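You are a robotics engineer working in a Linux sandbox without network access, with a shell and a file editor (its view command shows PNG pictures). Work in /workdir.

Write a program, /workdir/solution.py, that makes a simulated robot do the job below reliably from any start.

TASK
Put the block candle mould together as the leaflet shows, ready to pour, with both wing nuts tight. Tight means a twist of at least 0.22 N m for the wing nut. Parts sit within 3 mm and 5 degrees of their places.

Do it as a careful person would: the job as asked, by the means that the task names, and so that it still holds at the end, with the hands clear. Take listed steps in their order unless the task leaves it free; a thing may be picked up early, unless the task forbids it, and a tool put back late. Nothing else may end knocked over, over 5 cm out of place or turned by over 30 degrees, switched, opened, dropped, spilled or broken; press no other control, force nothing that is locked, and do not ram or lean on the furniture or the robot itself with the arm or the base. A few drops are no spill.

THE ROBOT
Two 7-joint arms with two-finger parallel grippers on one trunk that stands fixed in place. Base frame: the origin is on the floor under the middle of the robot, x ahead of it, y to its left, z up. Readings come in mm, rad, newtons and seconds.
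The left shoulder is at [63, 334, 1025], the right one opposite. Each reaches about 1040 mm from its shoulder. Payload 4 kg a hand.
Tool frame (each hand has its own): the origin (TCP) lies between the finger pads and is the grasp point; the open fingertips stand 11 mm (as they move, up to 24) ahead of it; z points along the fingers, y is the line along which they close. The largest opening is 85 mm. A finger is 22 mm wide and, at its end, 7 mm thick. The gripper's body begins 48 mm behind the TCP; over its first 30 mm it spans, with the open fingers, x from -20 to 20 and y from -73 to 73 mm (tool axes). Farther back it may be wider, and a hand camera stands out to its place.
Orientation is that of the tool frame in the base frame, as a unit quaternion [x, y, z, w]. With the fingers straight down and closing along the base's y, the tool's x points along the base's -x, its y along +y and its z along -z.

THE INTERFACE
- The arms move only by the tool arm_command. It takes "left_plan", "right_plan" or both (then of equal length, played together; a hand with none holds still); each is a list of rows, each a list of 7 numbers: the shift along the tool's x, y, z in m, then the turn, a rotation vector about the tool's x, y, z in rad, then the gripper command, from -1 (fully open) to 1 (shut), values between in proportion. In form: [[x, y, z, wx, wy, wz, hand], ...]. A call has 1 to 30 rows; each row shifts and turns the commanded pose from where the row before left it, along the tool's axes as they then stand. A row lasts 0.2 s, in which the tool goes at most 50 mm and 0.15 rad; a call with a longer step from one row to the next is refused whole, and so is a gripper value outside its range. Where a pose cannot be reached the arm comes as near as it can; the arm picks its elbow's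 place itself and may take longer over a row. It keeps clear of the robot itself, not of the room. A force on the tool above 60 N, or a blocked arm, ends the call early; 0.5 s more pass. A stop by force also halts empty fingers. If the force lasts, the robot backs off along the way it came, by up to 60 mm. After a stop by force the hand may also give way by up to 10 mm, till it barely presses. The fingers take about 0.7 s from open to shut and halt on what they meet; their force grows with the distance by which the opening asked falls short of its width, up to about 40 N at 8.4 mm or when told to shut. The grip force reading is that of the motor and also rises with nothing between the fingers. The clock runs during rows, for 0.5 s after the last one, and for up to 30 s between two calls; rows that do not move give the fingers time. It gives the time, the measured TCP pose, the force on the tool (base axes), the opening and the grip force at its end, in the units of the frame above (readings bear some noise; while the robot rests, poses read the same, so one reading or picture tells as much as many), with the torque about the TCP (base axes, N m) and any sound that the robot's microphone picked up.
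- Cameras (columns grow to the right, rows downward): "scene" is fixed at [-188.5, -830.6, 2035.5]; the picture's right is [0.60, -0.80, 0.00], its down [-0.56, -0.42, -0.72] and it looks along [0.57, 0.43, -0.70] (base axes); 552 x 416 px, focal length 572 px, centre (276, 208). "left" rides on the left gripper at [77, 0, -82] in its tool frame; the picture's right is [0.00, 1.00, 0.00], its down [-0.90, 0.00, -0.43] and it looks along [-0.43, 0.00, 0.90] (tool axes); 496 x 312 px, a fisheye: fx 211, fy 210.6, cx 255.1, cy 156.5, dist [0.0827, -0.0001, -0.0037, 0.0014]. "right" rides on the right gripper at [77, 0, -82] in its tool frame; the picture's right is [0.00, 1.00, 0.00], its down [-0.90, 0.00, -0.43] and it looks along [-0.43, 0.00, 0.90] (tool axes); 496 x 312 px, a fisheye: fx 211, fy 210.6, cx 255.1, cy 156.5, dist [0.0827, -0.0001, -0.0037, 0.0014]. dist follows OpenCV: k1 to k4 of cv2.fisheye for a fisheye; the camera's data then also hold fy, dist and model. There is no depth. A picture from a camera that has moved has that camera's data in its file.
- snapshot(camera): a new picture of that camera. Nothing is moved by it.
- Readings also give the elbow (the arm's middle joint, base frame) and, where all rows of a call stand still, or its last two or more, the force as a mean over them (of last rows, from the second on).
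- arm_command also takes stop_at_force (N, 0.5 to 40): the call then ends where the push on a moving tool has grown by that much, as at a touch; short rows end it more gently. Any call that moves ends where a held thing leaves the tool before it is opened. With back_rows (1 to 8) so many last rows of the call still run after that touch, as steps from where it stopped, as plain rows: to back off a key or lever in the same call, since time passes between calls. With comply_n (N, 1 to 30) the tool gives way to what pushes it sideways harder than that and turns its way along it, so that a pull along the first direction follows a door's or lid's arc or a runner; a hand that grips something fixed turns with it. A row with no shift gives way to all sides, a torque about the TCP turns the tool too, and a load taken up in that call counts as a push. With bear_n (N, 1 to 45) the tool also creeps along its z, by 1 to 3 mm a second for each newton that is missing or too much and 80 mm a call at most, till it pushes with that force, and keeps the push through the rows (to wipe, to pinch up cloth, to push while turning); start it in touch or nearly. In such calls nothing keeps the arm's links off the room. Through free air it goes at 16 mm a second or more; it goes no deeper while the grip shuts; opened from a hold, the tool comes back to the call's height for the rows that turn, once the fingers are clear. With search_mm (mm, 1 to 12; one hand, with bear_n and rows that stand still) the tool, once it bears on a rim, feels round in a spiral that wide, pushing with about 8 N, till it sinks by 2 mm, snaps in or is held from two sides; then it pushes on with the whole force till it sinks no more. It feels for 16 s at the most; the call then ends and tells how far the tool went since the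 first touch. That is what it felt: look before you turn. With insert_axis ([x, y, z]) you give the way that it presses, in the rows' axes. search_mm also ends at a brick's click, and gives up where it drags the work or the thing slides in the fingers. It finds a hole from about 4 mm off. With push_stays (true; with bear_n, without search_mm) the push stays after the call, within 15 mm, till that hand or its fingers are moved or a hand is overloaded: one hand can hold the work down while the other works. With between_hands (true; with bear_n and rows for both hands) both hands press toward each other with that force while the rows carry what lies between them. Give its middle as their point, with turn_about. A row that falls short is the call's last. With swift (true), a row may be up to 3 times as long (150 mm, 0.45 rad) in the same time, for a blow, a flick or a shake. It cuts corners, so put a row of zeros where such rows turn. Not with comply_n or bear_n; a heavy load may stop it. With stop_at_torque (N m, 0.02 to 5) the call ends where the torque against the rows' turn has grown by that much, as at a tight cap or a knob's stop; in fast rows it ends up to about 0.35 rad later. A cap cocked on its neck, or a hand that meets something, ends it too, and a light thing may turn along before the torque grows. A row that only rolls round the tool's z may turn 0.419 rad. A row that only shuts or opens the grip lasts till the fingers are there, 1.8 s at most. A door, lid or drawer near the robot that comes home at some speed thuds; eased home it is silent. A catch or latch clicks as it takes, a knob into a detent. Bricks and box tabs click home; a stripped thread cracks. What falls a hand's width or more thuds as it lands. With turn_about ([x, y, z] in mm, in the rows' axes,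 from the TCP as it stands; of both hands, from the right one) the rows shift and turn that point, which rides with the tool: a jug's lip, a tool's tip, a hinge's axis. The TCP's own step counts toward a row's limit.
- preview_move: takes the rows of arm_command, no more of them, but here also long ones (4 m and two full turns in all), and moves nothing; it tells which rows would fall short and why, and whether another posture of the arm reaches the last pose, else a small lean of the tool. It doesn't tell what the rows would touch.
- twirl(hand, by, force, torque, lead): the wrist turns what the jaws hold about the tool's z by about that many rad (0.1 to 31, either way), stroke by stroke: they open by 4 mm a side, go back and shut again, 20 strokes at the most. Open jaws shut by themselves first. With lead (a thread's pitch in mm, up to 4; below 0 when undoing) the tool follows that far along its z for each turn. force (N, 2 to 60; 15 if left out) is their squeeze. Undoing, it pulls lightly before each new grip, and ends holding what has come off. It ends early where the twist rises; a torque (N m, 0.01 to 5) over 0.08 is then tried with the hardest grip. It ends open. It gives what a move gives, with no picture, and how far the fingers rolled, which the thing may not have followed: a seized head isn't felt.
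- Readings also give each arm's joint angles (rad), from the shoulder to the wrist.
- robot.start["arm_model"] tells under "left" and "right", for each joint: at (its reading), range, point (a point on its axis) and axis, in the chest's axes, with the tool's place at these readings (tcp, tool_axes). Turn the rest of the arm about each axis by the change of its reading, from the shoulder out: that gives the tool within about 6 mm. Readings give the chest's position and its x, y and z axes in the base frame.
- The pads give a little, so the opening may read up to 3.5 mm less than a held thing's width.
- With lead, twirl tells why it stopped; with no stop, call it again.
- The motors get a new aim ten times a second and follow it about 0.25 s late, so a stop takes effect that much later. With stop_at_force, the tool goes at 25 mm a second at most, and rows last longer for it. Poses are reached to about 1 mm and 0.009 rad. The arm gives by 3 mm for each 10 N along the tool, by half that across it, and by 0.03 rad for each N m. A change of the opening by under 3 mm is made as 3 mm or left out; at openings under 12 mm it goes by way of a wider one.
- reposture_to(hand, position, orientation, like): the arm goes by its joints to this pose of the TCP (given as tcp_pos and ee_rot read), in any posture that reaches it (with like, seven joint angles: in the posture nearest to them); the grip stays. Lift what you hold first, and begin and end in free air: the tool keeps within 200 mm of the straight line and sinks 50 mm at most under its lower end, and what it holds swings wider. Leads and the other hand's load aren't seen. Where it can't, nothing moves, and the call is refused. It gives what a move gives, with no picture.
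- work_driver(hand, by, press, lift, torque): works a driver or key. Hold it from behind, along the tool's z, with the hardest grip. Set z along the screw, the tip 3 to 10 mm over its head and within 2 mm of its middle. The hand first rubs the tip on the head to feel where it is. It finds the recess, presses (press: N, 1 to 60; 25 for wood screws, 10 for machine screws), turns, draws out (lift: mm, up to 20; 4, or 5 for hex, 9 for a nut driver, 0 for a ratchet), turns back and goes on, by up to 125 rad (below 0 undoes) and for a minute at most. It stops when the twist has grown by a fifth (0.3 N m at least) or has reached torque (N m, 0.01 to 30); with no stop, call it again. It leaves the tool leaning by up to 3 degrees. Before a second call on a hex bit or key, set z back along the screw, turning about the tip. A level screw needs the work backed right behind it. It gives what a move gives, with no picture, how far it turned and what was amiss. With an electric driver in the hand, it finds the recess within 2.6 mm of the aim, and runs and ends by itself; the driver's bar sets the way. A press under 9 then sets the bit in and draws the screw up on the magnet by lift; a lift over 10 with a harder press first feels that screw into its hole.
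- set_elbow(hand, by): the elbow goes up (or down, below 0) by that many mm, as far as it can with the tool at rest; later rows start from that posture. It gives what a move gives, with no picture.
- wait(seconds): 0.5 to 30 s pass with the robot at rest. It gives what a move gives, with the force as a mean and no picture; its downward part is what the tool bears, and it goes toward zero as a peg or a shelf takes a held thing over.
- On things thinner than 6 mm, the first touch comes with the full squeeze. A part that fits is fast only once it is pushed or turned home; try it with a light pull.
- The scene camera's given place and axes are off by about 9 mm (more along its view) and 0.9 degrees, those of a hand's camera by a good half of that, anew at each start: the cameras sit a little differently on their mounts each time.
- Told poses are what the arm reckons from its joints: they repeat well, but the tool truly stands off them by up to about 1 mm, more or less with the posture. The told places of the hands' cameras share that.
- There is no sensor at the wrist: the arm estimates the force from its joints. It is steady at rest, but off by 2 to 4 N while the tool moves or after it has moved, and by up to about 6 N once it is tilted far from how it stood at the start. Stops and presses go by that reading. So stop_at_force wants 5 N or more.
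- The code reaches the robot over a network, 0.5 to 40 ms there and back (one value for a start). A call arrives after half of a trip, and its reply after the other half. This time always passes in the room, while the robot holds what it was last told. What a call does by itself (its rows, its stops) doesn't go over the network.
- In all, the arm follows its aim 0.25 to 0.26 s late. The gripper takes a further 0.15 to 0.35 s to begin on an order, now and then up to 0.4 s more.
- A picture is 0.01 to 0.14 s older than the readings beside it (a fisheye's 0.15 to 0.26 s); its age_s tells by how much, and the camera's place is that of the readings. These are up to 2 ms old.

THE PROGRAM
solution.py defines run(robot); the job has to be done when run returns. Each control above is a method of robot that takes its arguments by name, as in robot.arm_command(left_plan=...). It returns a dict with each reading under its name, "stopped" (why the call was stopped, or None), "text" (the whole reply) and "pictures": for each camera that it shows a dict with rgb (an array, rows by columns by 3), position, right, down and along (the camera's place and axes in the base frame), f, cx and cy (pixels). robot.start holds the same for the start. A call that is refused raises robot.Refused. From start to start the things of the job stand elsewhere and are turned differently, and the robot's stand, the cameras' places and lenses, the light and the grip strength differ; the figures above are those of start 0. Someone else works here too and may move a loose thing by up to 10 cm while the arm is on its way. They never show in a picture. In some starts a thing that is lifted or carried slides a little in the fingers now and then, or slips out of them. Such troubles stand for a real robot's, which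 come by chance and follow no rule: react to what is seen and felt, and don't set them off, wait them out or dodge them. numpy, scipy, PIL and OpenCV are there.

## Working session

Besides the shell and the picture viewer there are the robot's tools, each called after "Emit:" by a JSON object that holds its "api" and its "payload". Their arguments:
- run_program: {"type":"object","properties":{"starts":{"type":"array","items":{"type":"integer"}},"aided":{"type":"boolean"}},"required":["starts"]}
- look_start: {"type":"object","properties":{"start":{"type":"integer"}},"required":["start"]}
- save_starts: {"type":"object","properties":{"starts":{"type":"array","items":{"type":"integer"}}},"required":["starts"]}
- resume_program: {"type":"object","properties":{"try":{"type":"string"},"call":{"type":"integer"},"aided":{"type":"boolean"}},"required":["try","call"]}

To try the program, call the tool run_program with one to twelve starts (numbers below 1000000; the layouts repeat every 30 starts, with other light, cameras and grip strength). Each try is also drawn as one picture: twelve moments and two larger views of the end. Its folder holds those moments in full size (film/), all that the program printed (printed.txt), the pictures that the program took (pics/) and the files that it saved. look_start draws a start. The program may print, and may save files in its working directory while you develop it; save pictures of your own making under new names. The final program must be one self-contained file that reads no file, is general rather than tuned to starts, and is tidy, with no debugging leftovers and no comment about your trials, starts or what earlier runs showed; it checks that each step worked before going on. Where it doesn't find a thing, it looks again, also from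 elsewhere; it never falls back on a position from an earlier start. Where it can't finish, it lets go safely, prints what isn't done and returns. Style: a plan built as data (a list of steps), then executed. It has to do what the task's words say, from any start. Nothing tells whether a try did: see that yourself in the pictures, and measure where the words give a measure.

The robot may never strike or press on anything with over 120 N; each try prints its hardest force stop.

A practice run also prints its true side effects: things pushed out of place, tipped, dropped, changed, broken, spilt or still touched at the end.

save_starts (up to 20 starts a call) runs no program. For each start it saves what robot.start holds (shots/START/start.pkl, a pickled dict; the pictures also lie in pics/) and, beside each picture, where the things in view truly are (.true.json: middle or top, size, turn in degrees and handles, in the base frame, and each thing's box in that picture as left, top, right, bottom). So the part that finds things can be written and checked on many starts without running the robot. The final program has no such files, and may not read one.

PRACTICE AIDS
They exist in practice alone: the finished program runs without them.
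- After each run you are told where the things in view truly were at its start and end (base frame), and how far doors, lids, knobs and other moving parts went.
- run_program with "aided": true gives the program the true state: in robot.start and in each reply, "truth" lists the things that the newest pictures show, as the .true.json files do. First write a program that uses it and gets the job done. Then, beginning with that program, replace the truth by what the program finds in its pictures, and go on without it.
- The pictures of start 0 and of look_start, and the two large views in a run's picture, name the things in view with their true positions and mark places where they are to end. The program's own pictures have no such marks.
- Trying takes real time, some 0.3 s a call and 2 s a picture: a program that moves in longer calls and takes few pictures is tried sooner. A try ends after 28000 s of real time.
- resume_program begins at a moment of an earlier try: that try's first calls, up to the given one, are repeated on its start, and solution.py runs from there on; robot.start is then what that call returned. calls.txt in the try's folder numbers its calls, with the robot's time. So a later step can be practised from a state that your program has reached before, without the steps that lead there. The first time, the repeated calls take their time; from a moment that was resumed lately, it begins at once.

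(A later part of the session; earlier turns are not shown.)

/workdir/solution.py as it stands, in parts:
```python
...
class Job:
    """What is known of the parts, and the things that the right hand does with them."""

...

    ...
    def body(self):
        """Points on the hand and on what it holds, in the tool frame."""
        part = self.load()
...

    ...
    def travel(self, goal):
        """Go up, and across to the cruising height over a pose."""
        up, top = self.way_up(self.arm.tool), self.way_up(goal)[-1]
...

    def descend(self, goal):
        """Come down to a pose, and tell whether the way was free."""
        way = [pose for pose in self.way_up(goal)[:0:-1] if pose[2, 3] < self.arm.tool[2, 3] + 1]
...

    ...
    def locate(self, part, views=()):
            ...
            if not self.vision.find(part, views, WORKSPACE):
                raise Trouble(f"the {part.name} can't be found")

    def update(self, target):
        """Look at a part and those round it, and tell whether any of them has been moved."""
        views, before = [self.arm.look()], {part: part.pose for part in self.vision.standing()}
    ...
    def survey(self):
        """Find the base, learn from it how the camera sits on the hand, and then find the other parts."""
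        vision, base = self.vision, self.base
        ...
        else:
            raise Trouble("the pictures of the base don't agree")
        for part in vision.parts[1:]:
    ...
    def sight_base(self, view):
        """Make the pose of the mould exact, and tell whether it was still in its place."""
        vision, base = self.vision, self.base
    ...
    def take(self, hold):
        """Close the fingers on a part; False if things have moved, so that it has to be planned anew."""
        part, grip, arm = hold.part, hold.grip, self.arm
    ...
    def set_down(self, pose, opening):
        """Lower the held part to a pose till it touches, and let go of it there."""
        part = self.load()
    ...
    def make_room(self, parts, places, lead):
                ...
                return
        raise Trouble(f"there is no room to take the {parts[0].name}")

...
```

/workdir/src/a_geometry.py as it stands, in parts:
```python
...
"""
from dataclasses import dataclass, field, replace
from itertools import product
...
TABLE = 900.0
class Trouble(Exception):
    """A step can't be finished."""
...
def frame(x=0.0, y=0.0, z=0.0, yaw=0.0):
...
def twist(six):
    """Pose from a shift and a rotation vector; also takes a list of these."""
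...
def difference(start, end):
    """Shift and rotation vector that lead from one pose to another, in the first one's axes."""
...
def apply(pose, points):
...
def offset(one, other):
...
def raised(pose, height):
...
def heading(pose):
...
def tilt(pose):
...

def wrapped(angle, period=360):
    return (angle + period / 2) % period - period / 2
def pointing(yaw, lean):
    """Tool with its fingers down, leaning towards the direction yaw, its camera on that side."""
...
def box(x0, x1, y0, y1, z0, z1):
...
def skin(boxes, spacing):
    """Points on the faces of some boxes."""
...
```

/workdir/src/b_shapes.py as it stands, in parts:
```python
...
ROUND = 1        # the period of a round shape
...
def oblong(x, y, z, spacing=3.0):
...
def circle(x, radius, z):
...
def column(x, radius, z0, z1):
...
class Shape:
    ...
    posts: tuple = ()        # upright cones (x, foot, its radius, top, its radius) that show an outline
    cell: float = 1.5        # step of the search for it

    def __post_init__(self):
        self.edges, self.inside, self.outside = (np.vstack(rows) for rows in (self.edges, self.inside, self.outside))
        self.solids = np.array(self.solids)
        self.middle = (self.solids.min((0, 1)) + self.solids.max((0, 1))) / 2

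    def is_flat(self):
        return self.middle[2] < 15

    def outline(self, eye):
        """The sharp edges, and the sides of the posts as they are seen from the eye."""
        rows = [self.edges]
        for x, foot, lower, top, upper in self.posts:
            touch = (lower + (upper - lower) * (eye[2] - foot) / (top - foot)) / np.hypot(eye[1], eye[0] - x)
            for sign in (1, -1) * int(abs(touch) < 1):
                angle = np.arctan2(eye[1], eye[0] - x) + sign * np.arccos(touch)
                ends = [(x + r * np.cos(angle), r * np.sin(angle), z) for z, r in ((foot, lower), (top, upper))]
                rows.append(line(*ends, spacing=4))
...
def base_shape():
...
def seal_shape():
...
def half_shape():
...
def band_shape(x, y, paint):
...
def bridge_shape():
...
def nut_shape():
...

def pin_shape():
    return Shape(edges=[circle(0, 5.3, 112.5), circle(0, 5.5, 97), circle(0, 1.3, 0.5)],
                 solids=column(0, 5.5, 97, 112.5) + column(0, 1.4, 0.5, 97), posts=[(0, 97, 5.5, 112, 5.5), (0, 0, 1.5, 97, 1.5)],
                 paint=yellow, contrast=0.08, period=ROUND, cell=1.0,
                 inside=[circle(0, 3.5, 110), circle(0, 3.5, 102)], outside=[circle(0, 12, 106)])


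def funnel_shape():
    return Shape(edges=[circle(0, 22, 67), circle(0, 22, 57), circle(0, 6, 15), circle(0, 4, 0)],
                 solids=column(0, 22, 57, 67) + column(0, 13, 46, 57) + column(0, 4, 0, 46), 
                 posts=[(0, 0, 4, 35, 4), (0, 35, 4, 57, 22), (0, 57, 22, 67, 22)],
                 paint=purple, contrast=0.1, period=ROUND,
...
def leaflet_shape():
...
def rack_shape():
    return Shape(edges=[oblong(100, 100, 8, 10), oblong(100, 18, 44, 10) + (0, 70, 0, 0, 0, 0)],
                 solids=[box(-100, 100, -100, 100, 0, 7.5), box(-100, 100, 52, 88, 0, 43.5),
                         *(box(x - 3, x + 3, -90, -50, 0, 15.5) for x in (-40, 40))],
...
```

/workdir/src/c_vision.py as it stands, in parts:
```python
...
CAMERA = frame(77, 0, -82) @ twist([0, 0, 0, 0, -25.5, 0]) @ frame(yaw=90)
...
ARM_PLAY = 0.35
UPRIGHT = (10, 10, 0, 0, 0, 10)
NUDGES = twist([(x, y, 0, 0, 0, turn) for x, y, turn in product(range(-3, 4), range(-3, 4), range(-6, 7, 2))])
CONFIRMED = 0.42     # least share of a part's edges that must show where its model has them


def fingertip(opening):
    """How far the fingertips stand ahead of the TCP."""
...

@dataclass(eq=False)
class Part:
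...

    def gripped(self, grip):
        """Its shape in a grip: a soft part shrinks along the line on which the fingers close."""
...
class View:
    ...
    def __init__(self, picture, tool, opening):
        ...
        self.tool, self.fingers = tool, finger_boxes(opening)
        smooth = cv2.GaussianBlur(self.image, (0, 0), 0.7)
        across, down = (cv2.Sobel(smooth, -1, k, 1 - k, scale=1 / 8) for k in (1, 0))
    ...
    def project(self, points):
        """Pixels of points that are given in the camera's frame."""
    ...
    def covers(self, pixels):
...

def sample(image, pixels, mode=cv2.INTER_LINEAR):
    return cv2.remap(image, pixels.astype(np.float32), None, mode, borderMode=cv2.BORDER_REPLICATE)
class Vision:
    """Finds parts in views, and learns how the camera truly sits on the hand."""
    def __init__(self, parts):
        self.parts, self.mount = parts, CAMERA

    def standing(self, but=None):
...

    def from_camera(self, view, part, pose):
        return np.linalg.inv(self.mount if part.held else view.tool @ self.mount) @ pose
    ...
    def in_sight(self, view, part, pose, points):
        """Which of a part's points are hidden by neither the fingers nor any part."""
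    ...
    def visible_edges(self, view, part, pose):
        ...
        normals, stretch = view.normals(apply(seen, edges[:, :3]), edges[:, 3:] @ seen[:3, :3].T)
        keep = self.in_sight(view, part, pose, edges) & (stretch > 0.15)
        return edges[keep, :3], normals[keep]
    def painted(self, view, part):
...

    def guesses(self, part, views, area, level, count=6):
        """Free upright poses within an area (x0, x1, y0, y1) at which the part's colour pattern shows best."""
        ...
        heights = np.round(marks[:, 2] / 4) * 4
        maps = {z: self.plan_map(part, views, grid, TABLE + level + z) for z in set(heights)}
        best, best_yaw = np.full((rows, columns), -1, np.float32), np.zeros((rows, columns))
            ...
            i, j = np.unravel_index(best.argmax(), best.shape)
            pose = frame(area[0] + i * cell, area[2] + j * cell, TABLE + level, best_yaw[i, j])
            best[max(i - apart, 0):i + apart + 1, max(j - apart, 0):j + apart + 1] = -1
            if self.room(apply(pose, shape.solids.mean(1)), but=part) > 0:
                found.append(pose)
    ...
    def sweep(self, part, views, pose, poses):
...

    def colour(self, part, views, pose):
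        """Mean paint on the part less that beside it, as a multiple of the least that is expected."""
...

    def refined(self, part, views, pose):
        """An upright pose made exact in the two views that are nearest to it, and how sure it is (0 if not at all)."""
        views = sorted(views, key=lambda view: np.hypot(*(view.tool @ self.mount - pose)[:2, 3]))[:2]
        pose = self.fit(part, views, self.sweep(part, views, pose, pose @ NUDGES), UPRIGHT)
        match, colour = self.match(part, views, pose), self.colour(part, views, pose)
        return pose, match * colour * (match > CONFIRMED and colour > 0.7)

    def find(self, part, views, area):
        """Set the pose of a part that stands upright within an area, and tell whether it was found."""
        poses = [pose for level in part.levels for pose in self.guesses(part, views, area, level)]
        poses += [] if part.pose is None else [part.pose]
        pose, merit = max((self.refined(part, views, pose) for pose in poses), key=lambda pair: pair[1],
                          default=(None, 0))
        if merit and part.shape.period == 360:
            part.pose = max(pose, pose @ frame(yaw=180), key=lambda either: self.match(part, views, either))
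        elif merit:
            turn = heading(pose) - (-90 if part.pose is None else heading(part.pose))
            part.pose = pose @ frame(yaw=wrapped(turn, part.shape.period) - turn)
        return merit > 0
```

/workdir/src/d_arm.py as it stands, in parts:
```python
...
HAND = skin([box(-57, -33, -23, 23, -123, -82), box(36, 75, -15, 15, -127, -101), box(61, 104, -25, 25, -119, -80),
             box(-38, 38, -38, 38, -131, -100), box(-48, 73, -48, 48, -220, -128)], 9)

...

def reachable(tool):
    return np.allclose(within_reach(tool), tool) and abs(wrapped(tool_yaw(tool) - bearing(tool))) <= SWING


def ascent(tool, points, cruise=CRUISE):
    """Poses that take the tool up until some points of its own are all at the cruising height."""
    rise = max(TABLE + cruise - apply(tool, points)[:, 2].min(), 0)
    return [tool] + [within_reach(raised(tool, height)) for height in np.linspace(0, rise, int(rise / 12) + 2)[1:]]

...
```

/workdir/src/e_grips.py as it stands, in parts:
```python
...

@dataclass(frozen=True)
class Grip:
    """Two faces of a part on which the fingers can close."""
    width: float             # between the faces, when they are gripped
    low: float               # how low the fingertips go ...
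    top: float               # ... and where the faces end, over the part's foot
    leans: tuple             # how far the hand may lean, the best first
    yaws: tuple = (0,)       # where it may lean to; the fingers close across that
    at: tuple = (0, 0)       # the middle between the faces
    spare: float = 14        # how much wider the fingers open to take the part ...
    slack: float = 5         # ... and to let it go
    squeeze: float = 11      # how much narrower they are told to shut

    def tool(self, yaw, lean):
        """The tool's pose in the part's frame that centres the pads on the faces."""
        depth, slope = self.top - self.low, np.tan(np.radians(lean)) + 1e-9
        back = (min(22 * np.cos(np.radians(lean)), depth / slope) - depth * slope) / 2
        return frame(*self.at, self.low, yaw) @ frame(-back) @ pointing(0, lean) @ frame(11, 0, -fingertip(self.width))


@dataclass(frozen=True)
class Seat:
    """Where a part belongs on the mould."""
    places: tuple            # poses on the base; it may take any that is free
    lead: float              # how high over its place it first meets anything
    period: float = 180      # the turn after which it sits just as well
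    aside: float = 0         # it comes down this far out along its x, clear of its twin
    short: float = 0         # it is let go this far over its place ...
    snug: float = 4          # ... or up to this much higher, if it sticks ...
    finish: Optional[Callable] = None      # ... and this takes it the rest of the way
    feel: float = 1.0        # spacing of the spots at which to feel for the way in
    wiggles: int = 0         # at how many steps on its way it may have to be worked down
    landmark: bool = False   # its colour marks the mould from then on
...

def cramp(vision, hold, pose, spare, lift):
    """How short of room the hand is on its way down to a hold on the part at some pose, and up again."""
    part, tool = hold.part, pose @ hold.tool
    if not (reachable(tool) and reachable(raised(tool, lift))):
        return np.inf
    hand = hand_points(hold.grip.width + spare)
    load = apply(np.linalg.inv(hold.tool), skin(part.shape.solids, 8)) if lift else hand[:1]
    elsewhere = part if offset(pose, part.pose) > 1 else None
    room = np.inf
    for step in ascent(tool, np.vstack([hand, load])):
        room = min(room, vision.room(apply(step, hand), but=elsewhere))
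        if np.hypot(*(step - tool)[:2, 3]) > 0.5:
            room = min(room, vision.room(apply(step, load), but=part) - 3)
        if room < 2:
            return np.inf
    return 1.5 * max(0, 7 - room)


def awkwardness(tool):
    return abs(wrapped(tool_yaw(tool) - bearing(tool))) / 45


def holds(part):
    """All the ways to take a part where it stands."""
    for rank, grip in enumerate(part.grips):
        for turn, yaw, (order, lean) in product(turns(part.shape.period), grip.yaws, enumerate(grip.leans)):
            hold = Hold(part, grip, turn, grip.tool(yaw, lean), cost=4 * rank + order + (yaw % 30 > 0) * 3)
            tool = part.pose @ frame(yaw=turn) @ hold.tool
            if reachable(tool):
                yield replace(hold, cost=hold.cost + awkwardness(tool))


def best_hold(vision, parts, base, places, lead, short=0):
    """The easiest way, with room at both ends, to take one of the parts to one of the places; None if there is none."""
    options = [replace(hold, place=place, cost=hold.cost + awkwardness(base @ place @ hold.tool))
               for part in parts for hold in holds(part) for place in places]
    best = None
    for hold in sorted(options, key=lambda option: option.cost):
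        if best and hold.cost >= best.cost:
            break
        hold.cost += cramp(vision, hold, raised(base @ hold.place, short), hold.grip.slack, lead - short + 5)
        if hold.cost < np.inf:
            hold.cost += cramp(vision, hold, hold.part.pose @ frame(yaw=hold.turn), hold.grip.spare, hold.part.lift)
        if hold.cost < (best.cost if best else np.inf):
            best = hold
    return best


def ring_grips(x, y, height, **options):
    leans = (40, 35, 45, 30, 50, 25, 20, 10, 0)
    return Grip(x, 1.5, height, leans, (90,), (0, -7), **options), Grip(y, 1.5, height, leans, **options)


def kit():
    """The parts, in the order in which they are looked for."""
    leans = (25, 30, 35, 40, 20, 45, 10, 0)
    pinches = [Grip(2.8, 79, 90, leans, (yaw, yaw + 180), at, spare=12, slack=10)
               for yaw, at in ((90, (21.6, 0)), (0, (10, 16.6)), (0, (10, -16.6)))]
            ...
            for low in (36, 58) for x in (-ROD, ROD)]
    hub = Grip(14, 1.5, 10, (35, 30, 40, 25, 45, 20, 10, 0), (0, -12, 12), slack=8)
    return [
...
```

View /workdir/view/a.png

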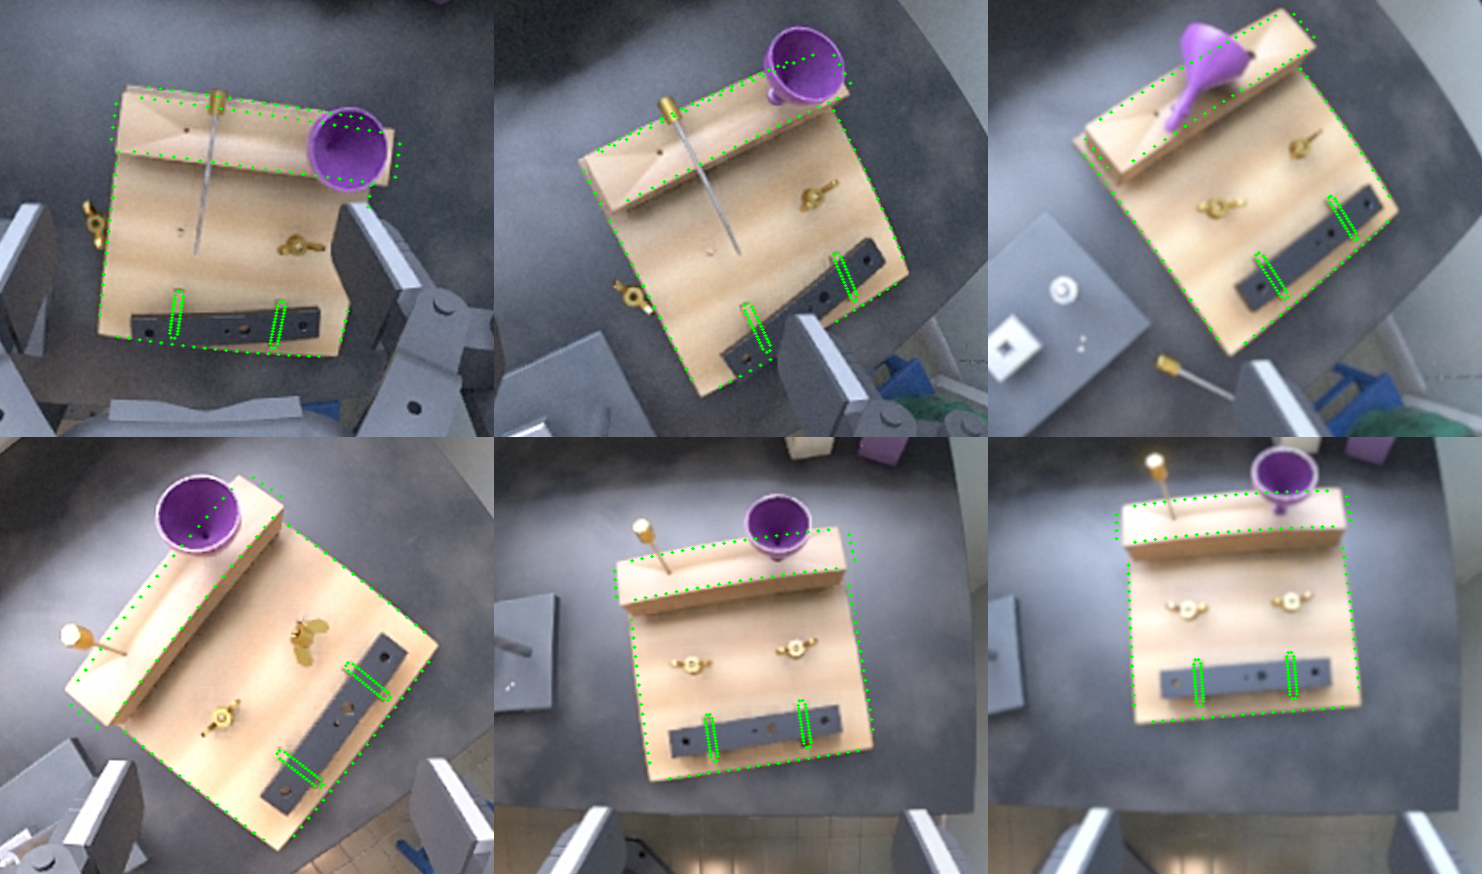

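```bash
cd /workdir && cp -r src dev/src_029 && python3 - <<'EOF'
def edit(p):
    global s,path
    if 'path' in globals(): open(path,'w').write(s)
    path=p
    if p: s=open(p).read()
def sub(a,b):
    global s
    assert s.count(a)==1,(s.count(a),a);s=s.replace(a,b)
def between(a,b,new):
    global s
    i=s.index(a);j=s.index(b,i) if b else len(s);s=s[:i]+new+s[j:]

edit('src/a_geometry.py')
sub("dataclass, field, replace","dataclass, replace")
sub("def wrapped(",'''def straightened(pose, point):
    """The pose turned upright about one of its own points."""
    lean = np.cross(pose[:3, 2], (0, 0, 1))
    turn = twist([0, 0, 0, *tilt(pose) * lean / (np.linalg.norm(lean) + 1e-12)])
    centre = frame(*apply(pose, [point])[0])
    return centre @ turn @ np.linalg.inv(centre) @ pose


def wrapped(''')

edit('src/b_shapes.py')
sub("    cell: float = 1.5        # step of the search for it\n","    cell: float = 1.5        # step of the search for it\n    coloured: Optional[int] = None      # how many of the solids have its colour, if not all\n")
between("        self.middle =","    def outline(",'''        self.middle = (self.solids.min((0, 1)) + self.solids.max((0, 1))) / 2

    def filling(self, count, chance):
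        """Points all through the coloured solids."""
        low, high = self.solids[:self.coloured].transpose(1, 0, 2)
        chosen = chance.choice(len(low), count, p=(high - low).prod(1) / (high - low).prod(1).sum())
        return chance.uniform(low[chosen], high[chosen])

    def shift(self, one, other):
        """The farthest that any of it moves between two poses."""
        return np.linalg.norm(apply(one - other, self.edges[:, :3]), axis=1).max()

''')
between("def pin_shape","def funnel_shape",'''def pin_shape():
    return Shape(edges=[circle(0, 5.3, 112.5), circle(0, 5.5, 97), circle(0, 1.5, 0), circle(0, 1.6, 0)],
                 solids=column(0, 5.5, 97, 112.5) + column(0, 1.4, 0.5, 97),
                 posts=[(0, 97, 5.5, 112, 5.5), (0, 0, 1.5, 97, 1.5)],
                 paint=yellow, contrast=0.08, period=ROUND, cell=1.0, coloured=3,
                 inside=[circle(0, 3.5, 110), circle(0, 3.5, 102)], outside=[circle(0, 12, 106)])


''')
sub("column(0, 4, 0, 46), \n","column(0, 4, 0, 46),\n")
sub("oblong(100, 18, 44, 10)","oblong(95, 20, 44, 10)");sub("box(-100, 100, 52, 88, 0, 43.5)","box(-95, 95, 50, 90, 0, 43.5)")

edit('src/c_vision.py')
sub("UPRIGHT = (10, 10, 0, 0, 0, 10)\n","UPRIGHT = (10, 10, 0, 0, 0, 10)\nLEVELS = (0, 8, 16)  # heights of the flat things on which a part may come to stand\n")
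between("@dataclass(eq=False)","    def __post_init__",'''@dataclass(frozen=True)
class Slide:
    """A way in which a held part may have moved between the pads."""
    play: tuple              # left to the fit, as in Vision.fit
    sinkings: tuple = (0,)   # mm, and ...
    rolls: tuple = (0,)      # ... degrees about the tool's x ...
    pitches: tuple = (0,)    # ... and y, that are tried first
    credit: float = 1        # how readily it is believed


FIRM = Slide((1, 0.7, 0.5, 0.03, 0.03, 0.1))
SUNK = Slide((1, 0.7, 1, 0.03, 0.3, 0.1), np.arange(-5, 9.1, 0.5), credit=0.9)
TURNED = Slide((1.5, 0.7, 1.5, 0.3, 2, 0.5), range(-5, 10), pitches=range(-16, 17), credit=0.75)
SWUNG = Slide((0.7, 0.5, 1, 1, 1, 0.1), rolls=np.arange(-2, 2.1, 0.5), pitches=np.arange(-4, 4.1, 0.5))


@dataclass(eq=False)
class Part:
    name: str
    shape: Shape
    grips: tuple = ()
    slides: tuple = ()                     # the first may happen at any time, the others on the way
    level: float = 0                       # height over the table at which it is kept
    lift: float = 5                        # how far it must go straight up when it is taken
    soft: bool = False
    stands: bool = True                    # it can stand on its own foot ...
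    reversible: bool = False               # ... and is the same upside down
    pose: Optional[np.ndarray] = None      # in the base frame; in the tool frame while it is held
    held: bool = False

''')
sub('''    def gripped(self, grip):''','''    def leans(self):
        return self.pose is not None and tilt(self.pose) > 1

    def middle(self, pose):
        """The pivot, for Vision.fit, at the part's middle that has the axes of the base frame."""
        return np.linalg.inv(pose) @ frame(*apply(pose, [self.shape.middle])[0])

    def gripped(self, grip):''')
sub("def sample(image","def blurred(image, radius):\n    return cv2.GaussianBlur(np.float32(image), (0, 0), radius)\n\n\ndef sample(image")
sub("cv2.GaussianBlur(self.image, (0, 0), 0.7)","blurred(self.image, 0.7)")
sub("self.parts, self.mount = parts, CAMERA","self.parts, self.mount, self.chance = parts, CAMERA, np.random.default_rng(0)")
sub("(stretch > 0.15)","(stretch > 0.1)")
sub('''    def from_camera(''','''    def is_free(self, part, pose):
        return self.room(apply(pose, part.shape.solids.mean(1)), but=part) > 0

    def from_camera(''')
sub("if self.room(apply(pose, shape.solids.mean(1)), but=part) > 0:","if self.is_free(part, pose):")
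sub("def guesses(self, part, views, area, level, count=6):","def guesses(self, part, views, area, count=6):")
sub("TABLE + level + z","TABLE + part.level + z");sub("TABLE + level, best_yaw","TABLE + part.level, best_yaw")
between("    def refined(",None,'''    def refined(self, part, views, pose):
        """A pose made exact, in the same stance, in the two views nearest to it; and how sure it is (0 if not at all)."""
        views = sorted(views, key=lambda view: np.hypot(*(view.tool @ self.mount - pose)[:2, 3]))[:2]
        pivot = part.middle(pose)
        pose = self.sweep(part, views, pose, pose @ pivot @ NUDGES @ np.linalg.inv(pivot))
        pose = self.fit(part, views, pose, UPRIGHT, pivot=pivot)
        match, colour = self.match(part, views, pose), self.colour(part, views, pose) if tilt(pose) < 1 else 1
        return pose, match * colour * (match > CONFIRMED and colour > 0.7)

    def find(self, part, views, area):
        """Set the pose of a part that is as it was, or stands upright within an area; tell whether it was found."""
        poses = [] if part.leans() else self.guesses(part, views, area)
        poses += [] if part.pose is None else [part.pose]
        pose, merit = max((self.refined(part, views, pose) for pose in poses), key=lambda pair: pair[1],
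                          default=(None, 0))
        if merit and not part.leans():
            turn = heading(pose) - (-90 if part.pose is None else heading(part.pose))
            pose = pose @ frame(yaw=wrapped(turn, part.shape.period) - turn)
            if part.shape.period == 360:
                pose = max((pose @ frame(yaw=yaw) for yaw in (0, 90, 180, 270)),
                           key=lambda turned: self.match(part, views, turned))
        if merit:
            part.pose = pose
        return merit > 0


class Search:
    """The search, in some views, for a part that may lie in any stance."""

    def __init__(self, vision, part, views):
        self.vision, self.part, self.views = vision, part, views
        self.cameras = [np.linalg.inv(view.tool @ vision.mount) for view in views]
        self.colours, self.edges = zip(*(self.evidence(view) for view in views))
        filling = part.shape.filling(60, vision.chance)
        self.centre = frame(*(filling.min(0) + filling.max(0)) / 2)
        self.filling = filling - self.centre[:3, 3]
        self.outline = vision.chance.permutation(part.shape.outline((200, 0, 50)))[:80, :3] - self.centre[:3, 3]
        self.radius = np.sqrt((self.filling ** 2).sum(1).mean())

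    def evidence(self, view):
        """How much each pixel stands out by the part's colour, and by lying on an edge; 0 where the fingers are."""
        free = np.float32(view.covers(np.dstack(np.indices(view.image.shape[:2])[::-1])))
        for solid in view.fingers[:10]:
            corners = view.project(apply(np.linalg.inv(self.vision.mount), skin([solid], 20)))
            cv2.fillConvexPoly(free, cv2.convexHull(np.int32(corners)), 0)
        free, paint = cv2.erode(free, np.ones((5, 5))), self.vision.painted(view, self.part)
        excess = paint - blurred(paint * free, 25) / (blurred(free, 25) + 1e-3)
        edge = 1 - 12 / (12 + np.sqrt(view.slopes[..., 0] + view.slopes[..., 2]))
        colour = np.tanh(excess / max(2 * self.part.shape.contrast, 0.15) - 0.5)
        return colour * free, (edge - blurred(edge, 5)) * free

    def spots(self, area, count):
        """The free points over an area at which the views agree most on the part's colour."""
        grid = np.mgrid[area[0]:area[1]:4, area[2]:area[3]:4, TABLE + 5:TABLE + 150:5]
        points = grid.reshape(3, len(grid[0]), -1).transpose(1, 2, 0)
        scores = sum(np.sqrt(sample(blurred(colour.clip(0), 0.6 * self.radius), view.project(apply(camera, points))))
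                     for view, camera, colour in zip(self.views, self.cameras, self.colours))
        found = []
        for _ in range(10 * count):
            point = points[np.unravel_index(scores.argmax(), scores.shape)]
            taken = self.vision.room(point[None], but=self.part) < 3
            scores[np.linalg.norm(points - point, axis=2) < self.radius * (2 - taken) + 10] = 0
            found += [] if taken else [point]
            if len(found) == count:
                break
        return found

    def scores(self, poses, blur):
        """How well some poses of the part's centre fill the coloured pixels and lie on edges."""
        total = 0
        for view, camera, colour, edge in zip(self.views, self.cameras, self.colours, self.edges):
            seen = camera @ poses.reshape(-1, 4, 4)
            pixels = view.project(apply(seen, self.filling))
            spread = pixels - pixels.mean(1, keepdims=True)
            size = np.sqrt(np.linalg.det(spread.transpose(0, 2, 1) @ spread)) / len(self.filling)
            size *= (np.linalg.norm(seen[:, :3, 3], axis=1) / view.lens["f"] / self.radius) ** 2
            total += 3 * size * sample(blurred(colour, blur), pixels).mean(1)
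            total += 2 * sample(blurred(edge, blur), view.project(apply(seen, self.outline))).mean(1)
        return total.reshape(poses.shape[:-2])

    def jitters(self, count, spread):
        return twist(np.vstack([np.zeros(6), self.vision.chance.normal(0, spread, (count, 6)) * (3, 3, 3, 8, 8, 8)]))

    def stances(self, spot):
        """The likeliest poses of the centre near a spot: the best of many at random, all unlike, then bettered."""
        chance, period = self.vision.chance, self.part.shape.period
        turns = Rotation.from_quat(chance.normal(size=(6000, 4))).as_rotvec(degrees=True)
        poses = twist(np.hstack([chance.normal(spot, 0.2 * self.radius, (6000, 3)), turns]))
        scores, kept = self.scores(poses, 1.5), []
        for _ in range(16):
            kept.append(poses[scores.argmax()])
            along, _, up = (poses[:, :3, :3] * kept[-1][:3, :3]).sum(1).T
            scores[(up > 0.87) & ((period == ROUND) | ((along if period == 360 else abs(along)) > 0.8))] = -np.inf
        kept = np.array(kept)
        for spread, blur in ((1, 1.5), (0.7, 1.2), (0.5, 1), (0.35, 0.8), (0.2, 0.6)):
            poses = kept[:, None] @ self.jitters(200, spread)
            kept = poses[np.arange(len(kept)), self.scores(poses, blur).argmax(1)]
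        return kept

    def fitted(self, centre):
        """The part's exact pose near one of its centre, and its merit."""
        vision, part, views, back = self.vision, self.part, self.views, np.linalg.inv(self.centre)
        pose = centre @ back
        for spread in (0.5, 0.25):
            pose = vision.sweep(part, views, pose, pose @ self.centre @ self.jitters(400, spread) @ back)
        pose = vision.fit(part, views, pose, (5, 5, 5, 10, 10, 10), pivot=self.centre)
        score = max(self.scores(pose @ self.centre, 0.6), 0.3)
        return pose, score * vision.support(part, views, pose) * vision.is_free(part, pose)

    def rested(self, pose):
        """The pose in its plainest form: exactly upright if it nearly is, and not rolled if the part is round."""
        shape = self.part.shape
        if self.part.reversible and tilt(pose) > 90:
            pose = pose @ frame(*shape.middle) @ twist([0, 0, 0, 180, 0, 0]) @ frame(*-shape.middle)
        if shape.period == ROUND:
            pose = pose @ frame(yaw=np.degrees(np.arctan2(pose[2, 1], pose[2, 0])))
        upright = straightened(pose, shape.middle)
        upright[2, 3] = TABLE + min((self.part.level, *LEVELS), key=lambda z: abs(TABLE + z - upright[2, 3]))
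        if shape.shift(pose, upright) < 4:
            return self.vision.fit(self.part, self.views, upright, UPRIGHT)
        return pose

    def find(self, area):
        """Set the pose of the part if it is within an area, and tell whether it was found."""
        vision, part = self.vision, self.part
        starts = [pose for spot in self.spots(area, 2) for pose in self.stances(spot)]
        starts = sorted(starts, key=lambda pose: -self.scores(pose, 0.6))[:12]
        starts += [pose @ self.centre for pose in vision.guesses(part, self.views, area, 2)]
        pose, merit = max(map(self.fitted, starts), key=lambda pair: pair[1], default=(None, 0))
        if not merit or vision.match(part, self.views, pose) < SURE:
            return False
        part.pose = self.rested(pose)
        return True
''')
sub("CONFIRMED = 0.42     # least share of a part's edges that must show where its model has them\n","CONFIRMED = 0.42     # least share of a part's edges that must show where its model has them ...\nSURE = 0.5           # ... and that share where nothing was known of its pose\n")
sub('''    def colour(self''','''    def support(self, part, views, pose):
        """How many more of the part's edge points the pictures confirm than they would by chance."""
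        return max((self.hits(part, views, pose) - 1 / 3).sum(), 0)

    def colour(self''')

edit('src/d_arm.py')
sub("box(-48, 73, -48, 48, -220, -128)], 9)","box(-48, 73, -48, 48, -220, -128), box(-48, 48, -48, 48, -340, -220)], 9)")
between("def reachable(","def ascent(",'''def reachable(tool):
    """The hand is within reach, comes from above with its fingers level, and points neither back nor too far round."""
    back = -(frame(yaw=-bearing(tool)) @ tool)[0, 2]
    return (tool[2, 2] < -0.48 and abs(tool[2, 1]) < 0.45 and back < 0.3
            and abs(wrapped(tool_yaw(tool) - bearing(tool))) <= SWING and np.allclose(within_reach(tool), tool))


''')

edit('src/e_grips.py')
between("    def tool(self, yaw, lean):","@dataclass(frozen=True)\nclass Seat",'''    def pads(self, lean, depth):
        """The tool's pose about a point that is to lie between the pads, their lowest corner this far under it."""
        slope, side = np.tan(np.radians(abs(lean))) + 1e-9, -1 if lean < 0 else 1
        back = (min(22 * np.cos(np.radians(lean)), depth / slope) - depth * slope) / 2
        return frame(-side * back, 0, -depth) @ pointing(0, lean) @ frame(side * 11, 0, -fingertip(self.width))

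    def tool(self, yaw, lean):
        """The tool's pose in the frame of the part as it stands upright."""
        return frame(*self.at, self.top, yaw) @ self.pads(lean, self.top - self.low)

    def tool_from_above(self, pose, yaw, lean, depth):
        """The tool's pose in the frame of the part as it lies at some pose."""
        faces = frame(*self.at, (self.low + self.top) / 2, yaw)
        x, _, z = (pose @ faces)[2, :3]
        return faces @ twist([0, 0, 0, 0, np.degrees(np.arctan2(x, z)), 0]) @ self.pads(lean, depth)


''')
sub("    wiggles: int = 0 ","    swings: bool = False     # the part swings in the fingers, so they go back to the middle once its tip is in\n    wiggles: int = 0 ")
sub("aside: float = 0         # it comes down this far out along its x, clear of its twin","aside: tuple = (0, 0)    # it waits this far to the side till it is aimed")
between("def cramp(","def awkwardness(",'''def cramp(vision, hold, pose, spare, lift):
    """How short of room the hand is on its way down to a hold on the part at some pose, and up again."""
    part, tool = hold.part, pose @ hold.tool
    if not (reachable(tool) and reachable(raised(tool, lift))):
        return np.inf
    hand = hand_points(hold.grip.width + spare)
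    elsewhere = None if np.allclose(pose, part.pose @ frame(yaw=hold.turn)) else part
    if apply(tool, hand)[:, 2].min() < TABLE + 0.4 or vision.room(apply(tool, hand), but=elsewhere) < 0.4:
        return np.inf
    load = apply(np.linalg.inv(hold.tool), skin(part.shape.solids, 8)) if lift else hand[:1]
    room = np.inf
    for step in ascent(raised(tool, 4), np.vstack([hand, load])):
        room = min(room, vision.room(apply(step, hand), but=elsewhere))
        if np.hypot(*(step - tool)[:2, 3]) > 0.5:
            room = min(room, vision.room(apply(step, load), but=part) - 3)
        if room < 2:
            return np.inf
    return 1.5 * max(0, 7 - room)


''')
between("def holds(","def ring_grips(",'''def holds(part):
    """All the ways to take a part where it stands or lies."""
    for (rank, grip), turn in product(enumerate(part.grips), turns(part.shape.period)):
        pose = part.pose @ frame(yaw=turn)
        for yaw in grip.yaws:
            tools = [(order, grip.tool(yaw, lean)) for order, lean in enumerate(grip.leans)]
            if part.leans() and abs((pose @ frame(yaw=yaw))[2, 1]) < 0.4:
                tools += [(abs(lean) / 10 + order + 20 * abs(tool[2, :3] @ (0, 0, 0)), tool)
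                          for lean, (order, depth) in product(range(-40, 61, 10), enumerate((6, 4, 2.5, 1)))
                          for tool in [grip.tool_from_above(pose, yaw, lean, depth)]]
            for cost, tool in tools:
                if reachable(pose @ tool):
                    cost += 4 * rank + 3 * (yaw % 30 > 0) + awkwardness(pose @ tool)
                    yield Hold(part, grip, turn, tool, cost=cost)


def best_hold(vision, parts, base, places, lift=5, short=0):
    """The easiest way, with room at both ends, to take one of the parts to one of the places; None if there is none."""
    best = None
    for hold in sorted((hold for part in parts for hold in holds(part)), key=lambda option: option.cost):
        if best and hold.cost >= best.cost:
            break
        ends = [place for place in places if reachable(raised(base @ place @ hold.tool, short))]
        if ends:
            hold.cost += cramp(vision, hold, hold.part.pose @ frame(yaw=hold.turn), hold.grip.spare, hold.part.lift)
        for place in ends:
            cost, least = hold.cost + awkwardness(base @ place @ hold.tool), best.cost if best else np.inf
            if cost < least:
                cost += cramp(vision, hold, raised(base @ place, short), hold.grip.slack, lift)
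            if cost < least:
                best = replace(hold, place=place, cost=cost)
    return best


''')
sub("abs(lean) / 10 + order + 20 * abs(tool[2, :3] @ (0, 0, 0)), tool)\n                          for lean, (order, depth) in product(range(-40, 61, 10), enumerate((6, 4, 2.5, 1)))\n                          for tool in [grip.tool_from_above(pose, yaw, lean, depth)]]",
    "abs(lean) / 10 + order, grip.tool_from_above(pose, yaw, lean, depth))\n                          for lean, (order, depth) in product(range(-40, 61, 10), enumerate((6, 4, 2.5, 1)))]")
sub("    return abs(wrapped(tool_yaw(tool) - bearing(tool))) / 45","    return abs(wrapped(tool_yaw(tool) - bearing(tool))) / 45 + 10 * abs(tool[2, 1])")
between("    hub = Grip(",None,'''    backs = [Grip(36, 68, 84, (), (0, 180), (12, 0))]
    hub = Grip(14, 1.5, 10, (35, 30, 40, 25, 45, 20, 10, 0), (0, -12, 12), slack=8)
    wings = Grip(36, 14, 18, (), (90,))
    flat = (FIRM, SUNK, TURNED)
    return [
        Part("base", base_shape(), rods, lift=0),
        Part("leaflet", leaflet_shape()),
        Part("rack", rack_shape()),
        Part("seal", seal_shape(), ring_grips(54.5, 45, 11.6, spare=21, slack=13, squeeze=0), flat, soft=True),
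        Part("wide band", band_shape(30.8, 25.8, blue), ring_grips(61.6, 51.6, 14), flat, reversible=True),
        Part("narrow band", band_shape(27.8, 22.8, yellow), ring_grips(55.6, 45.6, 14), flat, reversible=True),
        *(Part("half", half_shape(), pinches + backs, (FIRM, SUNK)) for _ in range(2)),
        Part("bridge", bridge_shape(), [Grip(24, 3, 10, (0, 10, 20), (0, 180), slack=8)], flat,
             level=16, lift=20, reversible=True),
        Part("funnel", funnel_shape(), [Grip(44.5, 54, 67, (20, 25, 30, 10, 35))], (FIRM,),
             level=30, lift=20, stands=False),
        Part("pin", pin_shape(), [Grip(11, 100, 112.5, (25, 30, 20, 35))], (SWUNG,), level=12, lift=38, stands=False),
        *(Part("nut", nut_shape(), [hub, wings], flat, level=8, lift=20) for _ in range(2)),
    ]
''')
edit(None)
EOF
cat > src/f_job.py <<'EOF'


# --------------------------------------------------------------------------- job

WORKSPACE = (490, 870, -640, 310)
NUT_REACH = 634.0    # level distance from the shoulder up to which an upright hand can turn a nut
NUT_TORQUE = 0.45    # N m
SEATED = 4.0         # as the pictures show it, no corner of a seated part is farther than this from its place
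ATTEMPTS = 5
FEEL = np.array([(0, 0)] + [(radius * np.cos(angle), radius * np.sin(angle))
                            for radius, count in ((1, 6), (2, 10)) for angle in np.arange(count) * 2 * np.pi / count])


def around(point, radius=140):
    return point[0] - radius, point[0] + radius, point[1] - radius, point[1] + radius


class Job:
    """What is known of the parts, and the things that the right hand does with them."""

    def __init__(self, robot):
        self.arm, self.left_arm = Arm(robot, "right"), Arm(robot, "left")
        self.vision = Vision(kit())
        self.base = self.vision.parts[0]
        self.filled = []                       # places that are taken
        self.origin = None                     # where the held part came from

    # ---- moving

    def load(self):
        return next((part for part in self.vision.parts if part.held), None)

    def body(self):
        """Points on the hand and on what it holds, in the tool frame."""
        part = self.load()
        carried = [apply(part.pose, skin(part.shape.solids, 8))] if part else []
        return np.vstack([hand_points(self.arm.opening), *carried])

    def way_up(self, tool):
        tops = [apply(part.pose, part.shape.solids[:, 1])[:, 2].max() for part in self.vision.standing() if part.grips]
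        return ascent(tool, self.body(), max([CRUISE] + [top - TABLE + 15 for top in tops]))

    def rise(self):
        self.arm.move(*self.way_up(self.arm.tool)[1:])

    def travel(self, goal):
        """Go up, and across to the cruising height over a pose."""
        up, top = self.way_up(self.arm.tool), self.way_up(goal)[-1]
        self.arm.move(*up[1:], *(self.way_up(pose)[-1] for pose in crossing(up[-1], top)), stride=45, turn=8.5)
        if offset(self.arm.tool, top) > 5 or np.linalg.norm(difference(self.arm.tool, top)[3:]) > 3:
            self.arm.reposture(top)

    def descend(self, goal):
        """Come down to a pose, and tell whether the way was free."""
        way = [pose for pose in self.way_up(goal)[:0:-1] if pose[2, 3] < self.arm.tool[2, 3] + 1]
        return not self.arm.move(*way, goal, stride=12, stop_at_force=10)

    # ---- looking

    def view_at(self, point, yaw=0, back=40, height=245, lean=25):
        """A picture from some way back of a point, with the hand facing it in the direction yaw."""
        self.travel(frame(min(point[0], 720), point[1], TABLE + height, yaw) @ frame(-back) @ pointing(0, lean))
        return self.arm.look()

    def overview(self):
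        return [self.view_at((565, y)) for y in (-510, -350, -190, -30, 130)]

    def side_views(self, point):
        return [self.view_at(point, yaw, 130, 165, 45) for yaw in (55, -55)]

    def sweeps(self, part):
        """Sets of views, each with the area that it shows, from near where a part was to all over the table."""
        if part.pose is not None:
            point = apply(part.pose, [part.shape.middle])[0]
            yield [self.view_at(point, yaw, back) for yaw, back in ((40, 110), (0, 50), (-40, 110))], around(point, 170)
        yield self.overview(), WORKSPACE
        yield [self.view_at((640, y), height=215, lean=35) for y in range(200, -600, -130)], WORKSPACE

    def locate(self, part, views=()):
        """Find a part in some views; failing that, search for it in others, in whatever stance it is."""
        vision = self.vision
        if views and vision.find(part, views, WORKSPACE if part.pose is None else around(part.pose[:2, 3])):
            return
        self.arm.grip(OPEN)
        for views, area in self.sweeps(part):
            if not part.slides:
                if vision.find(part, views, area):
                    return
                continue
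            for spot in Search(vision, part, views).spots(area, 3):
                if Search(vision, part, [*self.side_views(spot), self.view_at(spot, height=190)]).find(around(spot, 45)):
                    return
        raise Trouble(f"the {part.name} can't be found")

    def update(self, target):
        """Look at a part and those round it, and tell whether any of them has been moved."""
        vision, view = self.vision, self.arm.look()
        before = {part: part.pose for part in vision.standing()}
        for part in before:
            near = part is not target and np.hypot(*(part.pose - target.pose)[:2, 3]) < 200
            if near and vision.in_sight(view, part, part.pose, part.shape.inside).mean() > 0.6:
                if not vision.refined(part, [view], part.pose)[1]:
                    vision.find(part, [view], around(part.pose[:2, 3]))
        self.locate(target, [view])
        return any(part.shape.shift(part.pose, pose) > 7 for part, pose in before.items())

    def update_from_above(self, part):
        self.arm.grip(OPEN)
        self.travel(frame(min(part.pose[0, 3], 700) - 40, part.pose[1, 3], TABLE + 245) @ pointing(0, 25))
        return self.update(part)

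    def survey(self):
        """Find the base, learn from it how the camera sits on the hand, and then find the other parts."""
        vision, base = self.vision, self.base
        for _ in range(3):
            wide = self.overview()
            self.locate(base, wide)
            close = [self.view_at(base.pose[:2, 3], *where) for where in (
                (70, 10, 180, 15), (35, 30, 185, 40), (0, 0, 220, 25), (-35, 30, 185, 40), (-70, 10, 180, 15))]
            vision.mount = CAMERA
            base.pose = vision.fit(base, close, base.pose, UPRIGHT, (8, 6, 4, 3, 2), calibrate=True)
            base.pose = vision.fit(base, close + wide, base.pose, UPRIGHT, (3, 2, 1.5, 1.5), calibrate=True)
            if min(vision.match(base, [view], base.pose) for view in close + wide[2:3]) > CONFIRMED:
                break
        else:
            raise Trouble("the pictures of the base don't agree")
        for part in vision.parts[1:]:
            self.locate(part, wide)

    def sight_load(self, view, slides):
        """Measure how the held part lies in the fingers, allowing for some ways to slide; tell whether it fits."""
        vision, part = self.vision, self.load()
        pads, down = frame(z=fingertip(self.arm.width) - 8), -view.tool[2, :3] * (1, 0, 1)
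        options = []
        for slide in slides:
            moves = twist([(*sunk * down, roll, pitch, 0)
                           for sunk, roll, pitch in product(slide.sinkings, slide.rolls, slide.pitches)])
            pose = vision.sweep(part, [view], part.pose, pads @ moves @ np.linalg.inv(pads) @ part.pose)
            pose = vision.fit(part, [view], pose, slide.play, pivot=np.linalg.inv(part.pose) @ pads)
            options.append((slide.credit * vision.support(part, [view], pose), pose))
        pose = max(options, key=lambda option: option[0])[1]
        if vision.match(part, [view], pose) > CONFIRMED:
            part.pose = pose
            return True
        return False

    def sight_base(self, view):
        """Make the pose of the mould exact, and tell whether it was still in its place."""
        vision, base = self.vision, self.base
        pose = vision.fit(base, [view], vision.sweep(base, [view], base.pose, base.pose @ NUDGES),
                          (1.5, 1.5, 0, 0, 0, 1), prior=base.pose)
        if vision.match(base, [view], pose) > CONFIRMED:
            base.pose = pose
            return True
        self.locate(base, [view])
        return False

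    # ---- taking and leaving

    def take(self, hold):
        """Close the fingers on a part; False if things have moved, so that it has to be planned anew."""
        part, grip, arm = hold.part, hold.grip, self.arm
        part.pose = part.pose @ frame(yaw=hold.turn)
        arm.grip(OPEN)
        self.travel(part.pose @ hold.tool)
        if self.update(part):
            return False
        self.travel(part.pose @ hold.tool)
        arm.grip(grip.width + grip.spare)
        if self.descend(within_reach(raised(part.pose @ hold.tool, 28))):
            view = arm.look()
            pose = self.vision.fit(part, [view], part.pose, (2, 2, 0, 0, 0, 2), pivot=part.middle(part.pose))
            if self.vision.match(part, [view], pose) > CONFIRMED:
                part.pose, goal = pose, pose @ hold.tool
                arm.settle(raised(goal, 20), tolerance=0.6)
                arm.move(goal, stride=4, stop_at_force=8)
                if offset(arm.tool, goal) < 2.5:
                    arm.grip(max(grip.width - grip.squeeze, 0))
                    if abs(arm.width - grip.width) < 3.5:
                        return True
                    arm.grip(grip.width + grip.spare)
        self.rise()
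        self.locate(part)
        return False

    def lift(self, hold):
        part = hold.part
        self.origin = part.pose
        part.pose, part.held, self.arm.loaded = np.linalg.inv(self.arm.tool) @ part.pose, True, True
        part.shape = part.gripped(hold.grip)

    def release(self, opening):
        part = self.load()
        part.pose, part.shape = self.arm.tool @ part.pose, part.free_shape
        part.held = self.arm.loaded = False
        self.arm.grip(opening)
        return part

    def set_down(self, pose, opening):
        """Lower the held part to a pose till it touches, and let go of it there."""
        goal = pose @ np.linalg.inv(self.load().pose)
        self.travel(goal)
        if self.descend(raised(goal, 12)):
            self.arm.move(raised(goal, -2), stride=2, stop_at_force=6)
        self.release(opening).pose = pose
        self.rise()

    def stances(self, part):
        """Ways in which a part may be left on the table, each with whether it must then be fit to go to the mould."""
        if part.stands:
            yield [frame(yaw=heading(self.base.pose) + yaw) for yaw in (0, 90, 180, 270)], True
        if tilt(part.pose) > 135:
            yield [frame(yaw=yaw) @ twist([0, 0, 0, 0, 90, 0]) @ frame(yaw=turn)
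                   for yaw, turn in product((90, -90), (0, 90, 180, 270))], False
        if part.leans():
            top = np.degrees(np.arctan2(part.pose[1, 2], part.pose[0, 2]))
            yield [frame(yaw=yaw - top) @ part.pose for yaw in (90, -90)], False

    def make_room(self, parts, onward):
        """Move a part that can't go to the mould as it is to a free spot, and to a stance that is nearer to that."""
        spots = sorted(product(range(545, 700, 30), range(-150, 200, 30)),
                       key=lambda spot: np.hypot(spot[0] - 580, spot[1] - self.base.pose[1, 3] - 180))
        for part in parts:
            points, there = skin(part.shape.solids, 8), part.pose
            for stances, final in self.stances(part):
                for spot in spots:
                    poses = [frame(*spot - apply(stance, points)[:, :2].mean(0), TABLE - apply(stance, points)[:, 2].min())
                             @ stance for stance in stances]
                    poses = [pose for pose in poses if self.vision.room(apply(pose, points), but=part) >= 20]
                    if final:
                        poses = [pose for pose in poses if onward([replace(part, pose=pose)])]
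                    hold = poses and best_hold(self.vision, [part], np.eye(4), poses)
                    if hold:
                        if self.take(hold):
                            self.lift(hold)
                            self.set_down(hold.place, hold.grip.width + hold.grip.spare)
                            self.locate(part)
                        return
        raise Trouble(f"there is no room to take the {parts[0].name}")
EOF
echo partial
```

```text
partial
```

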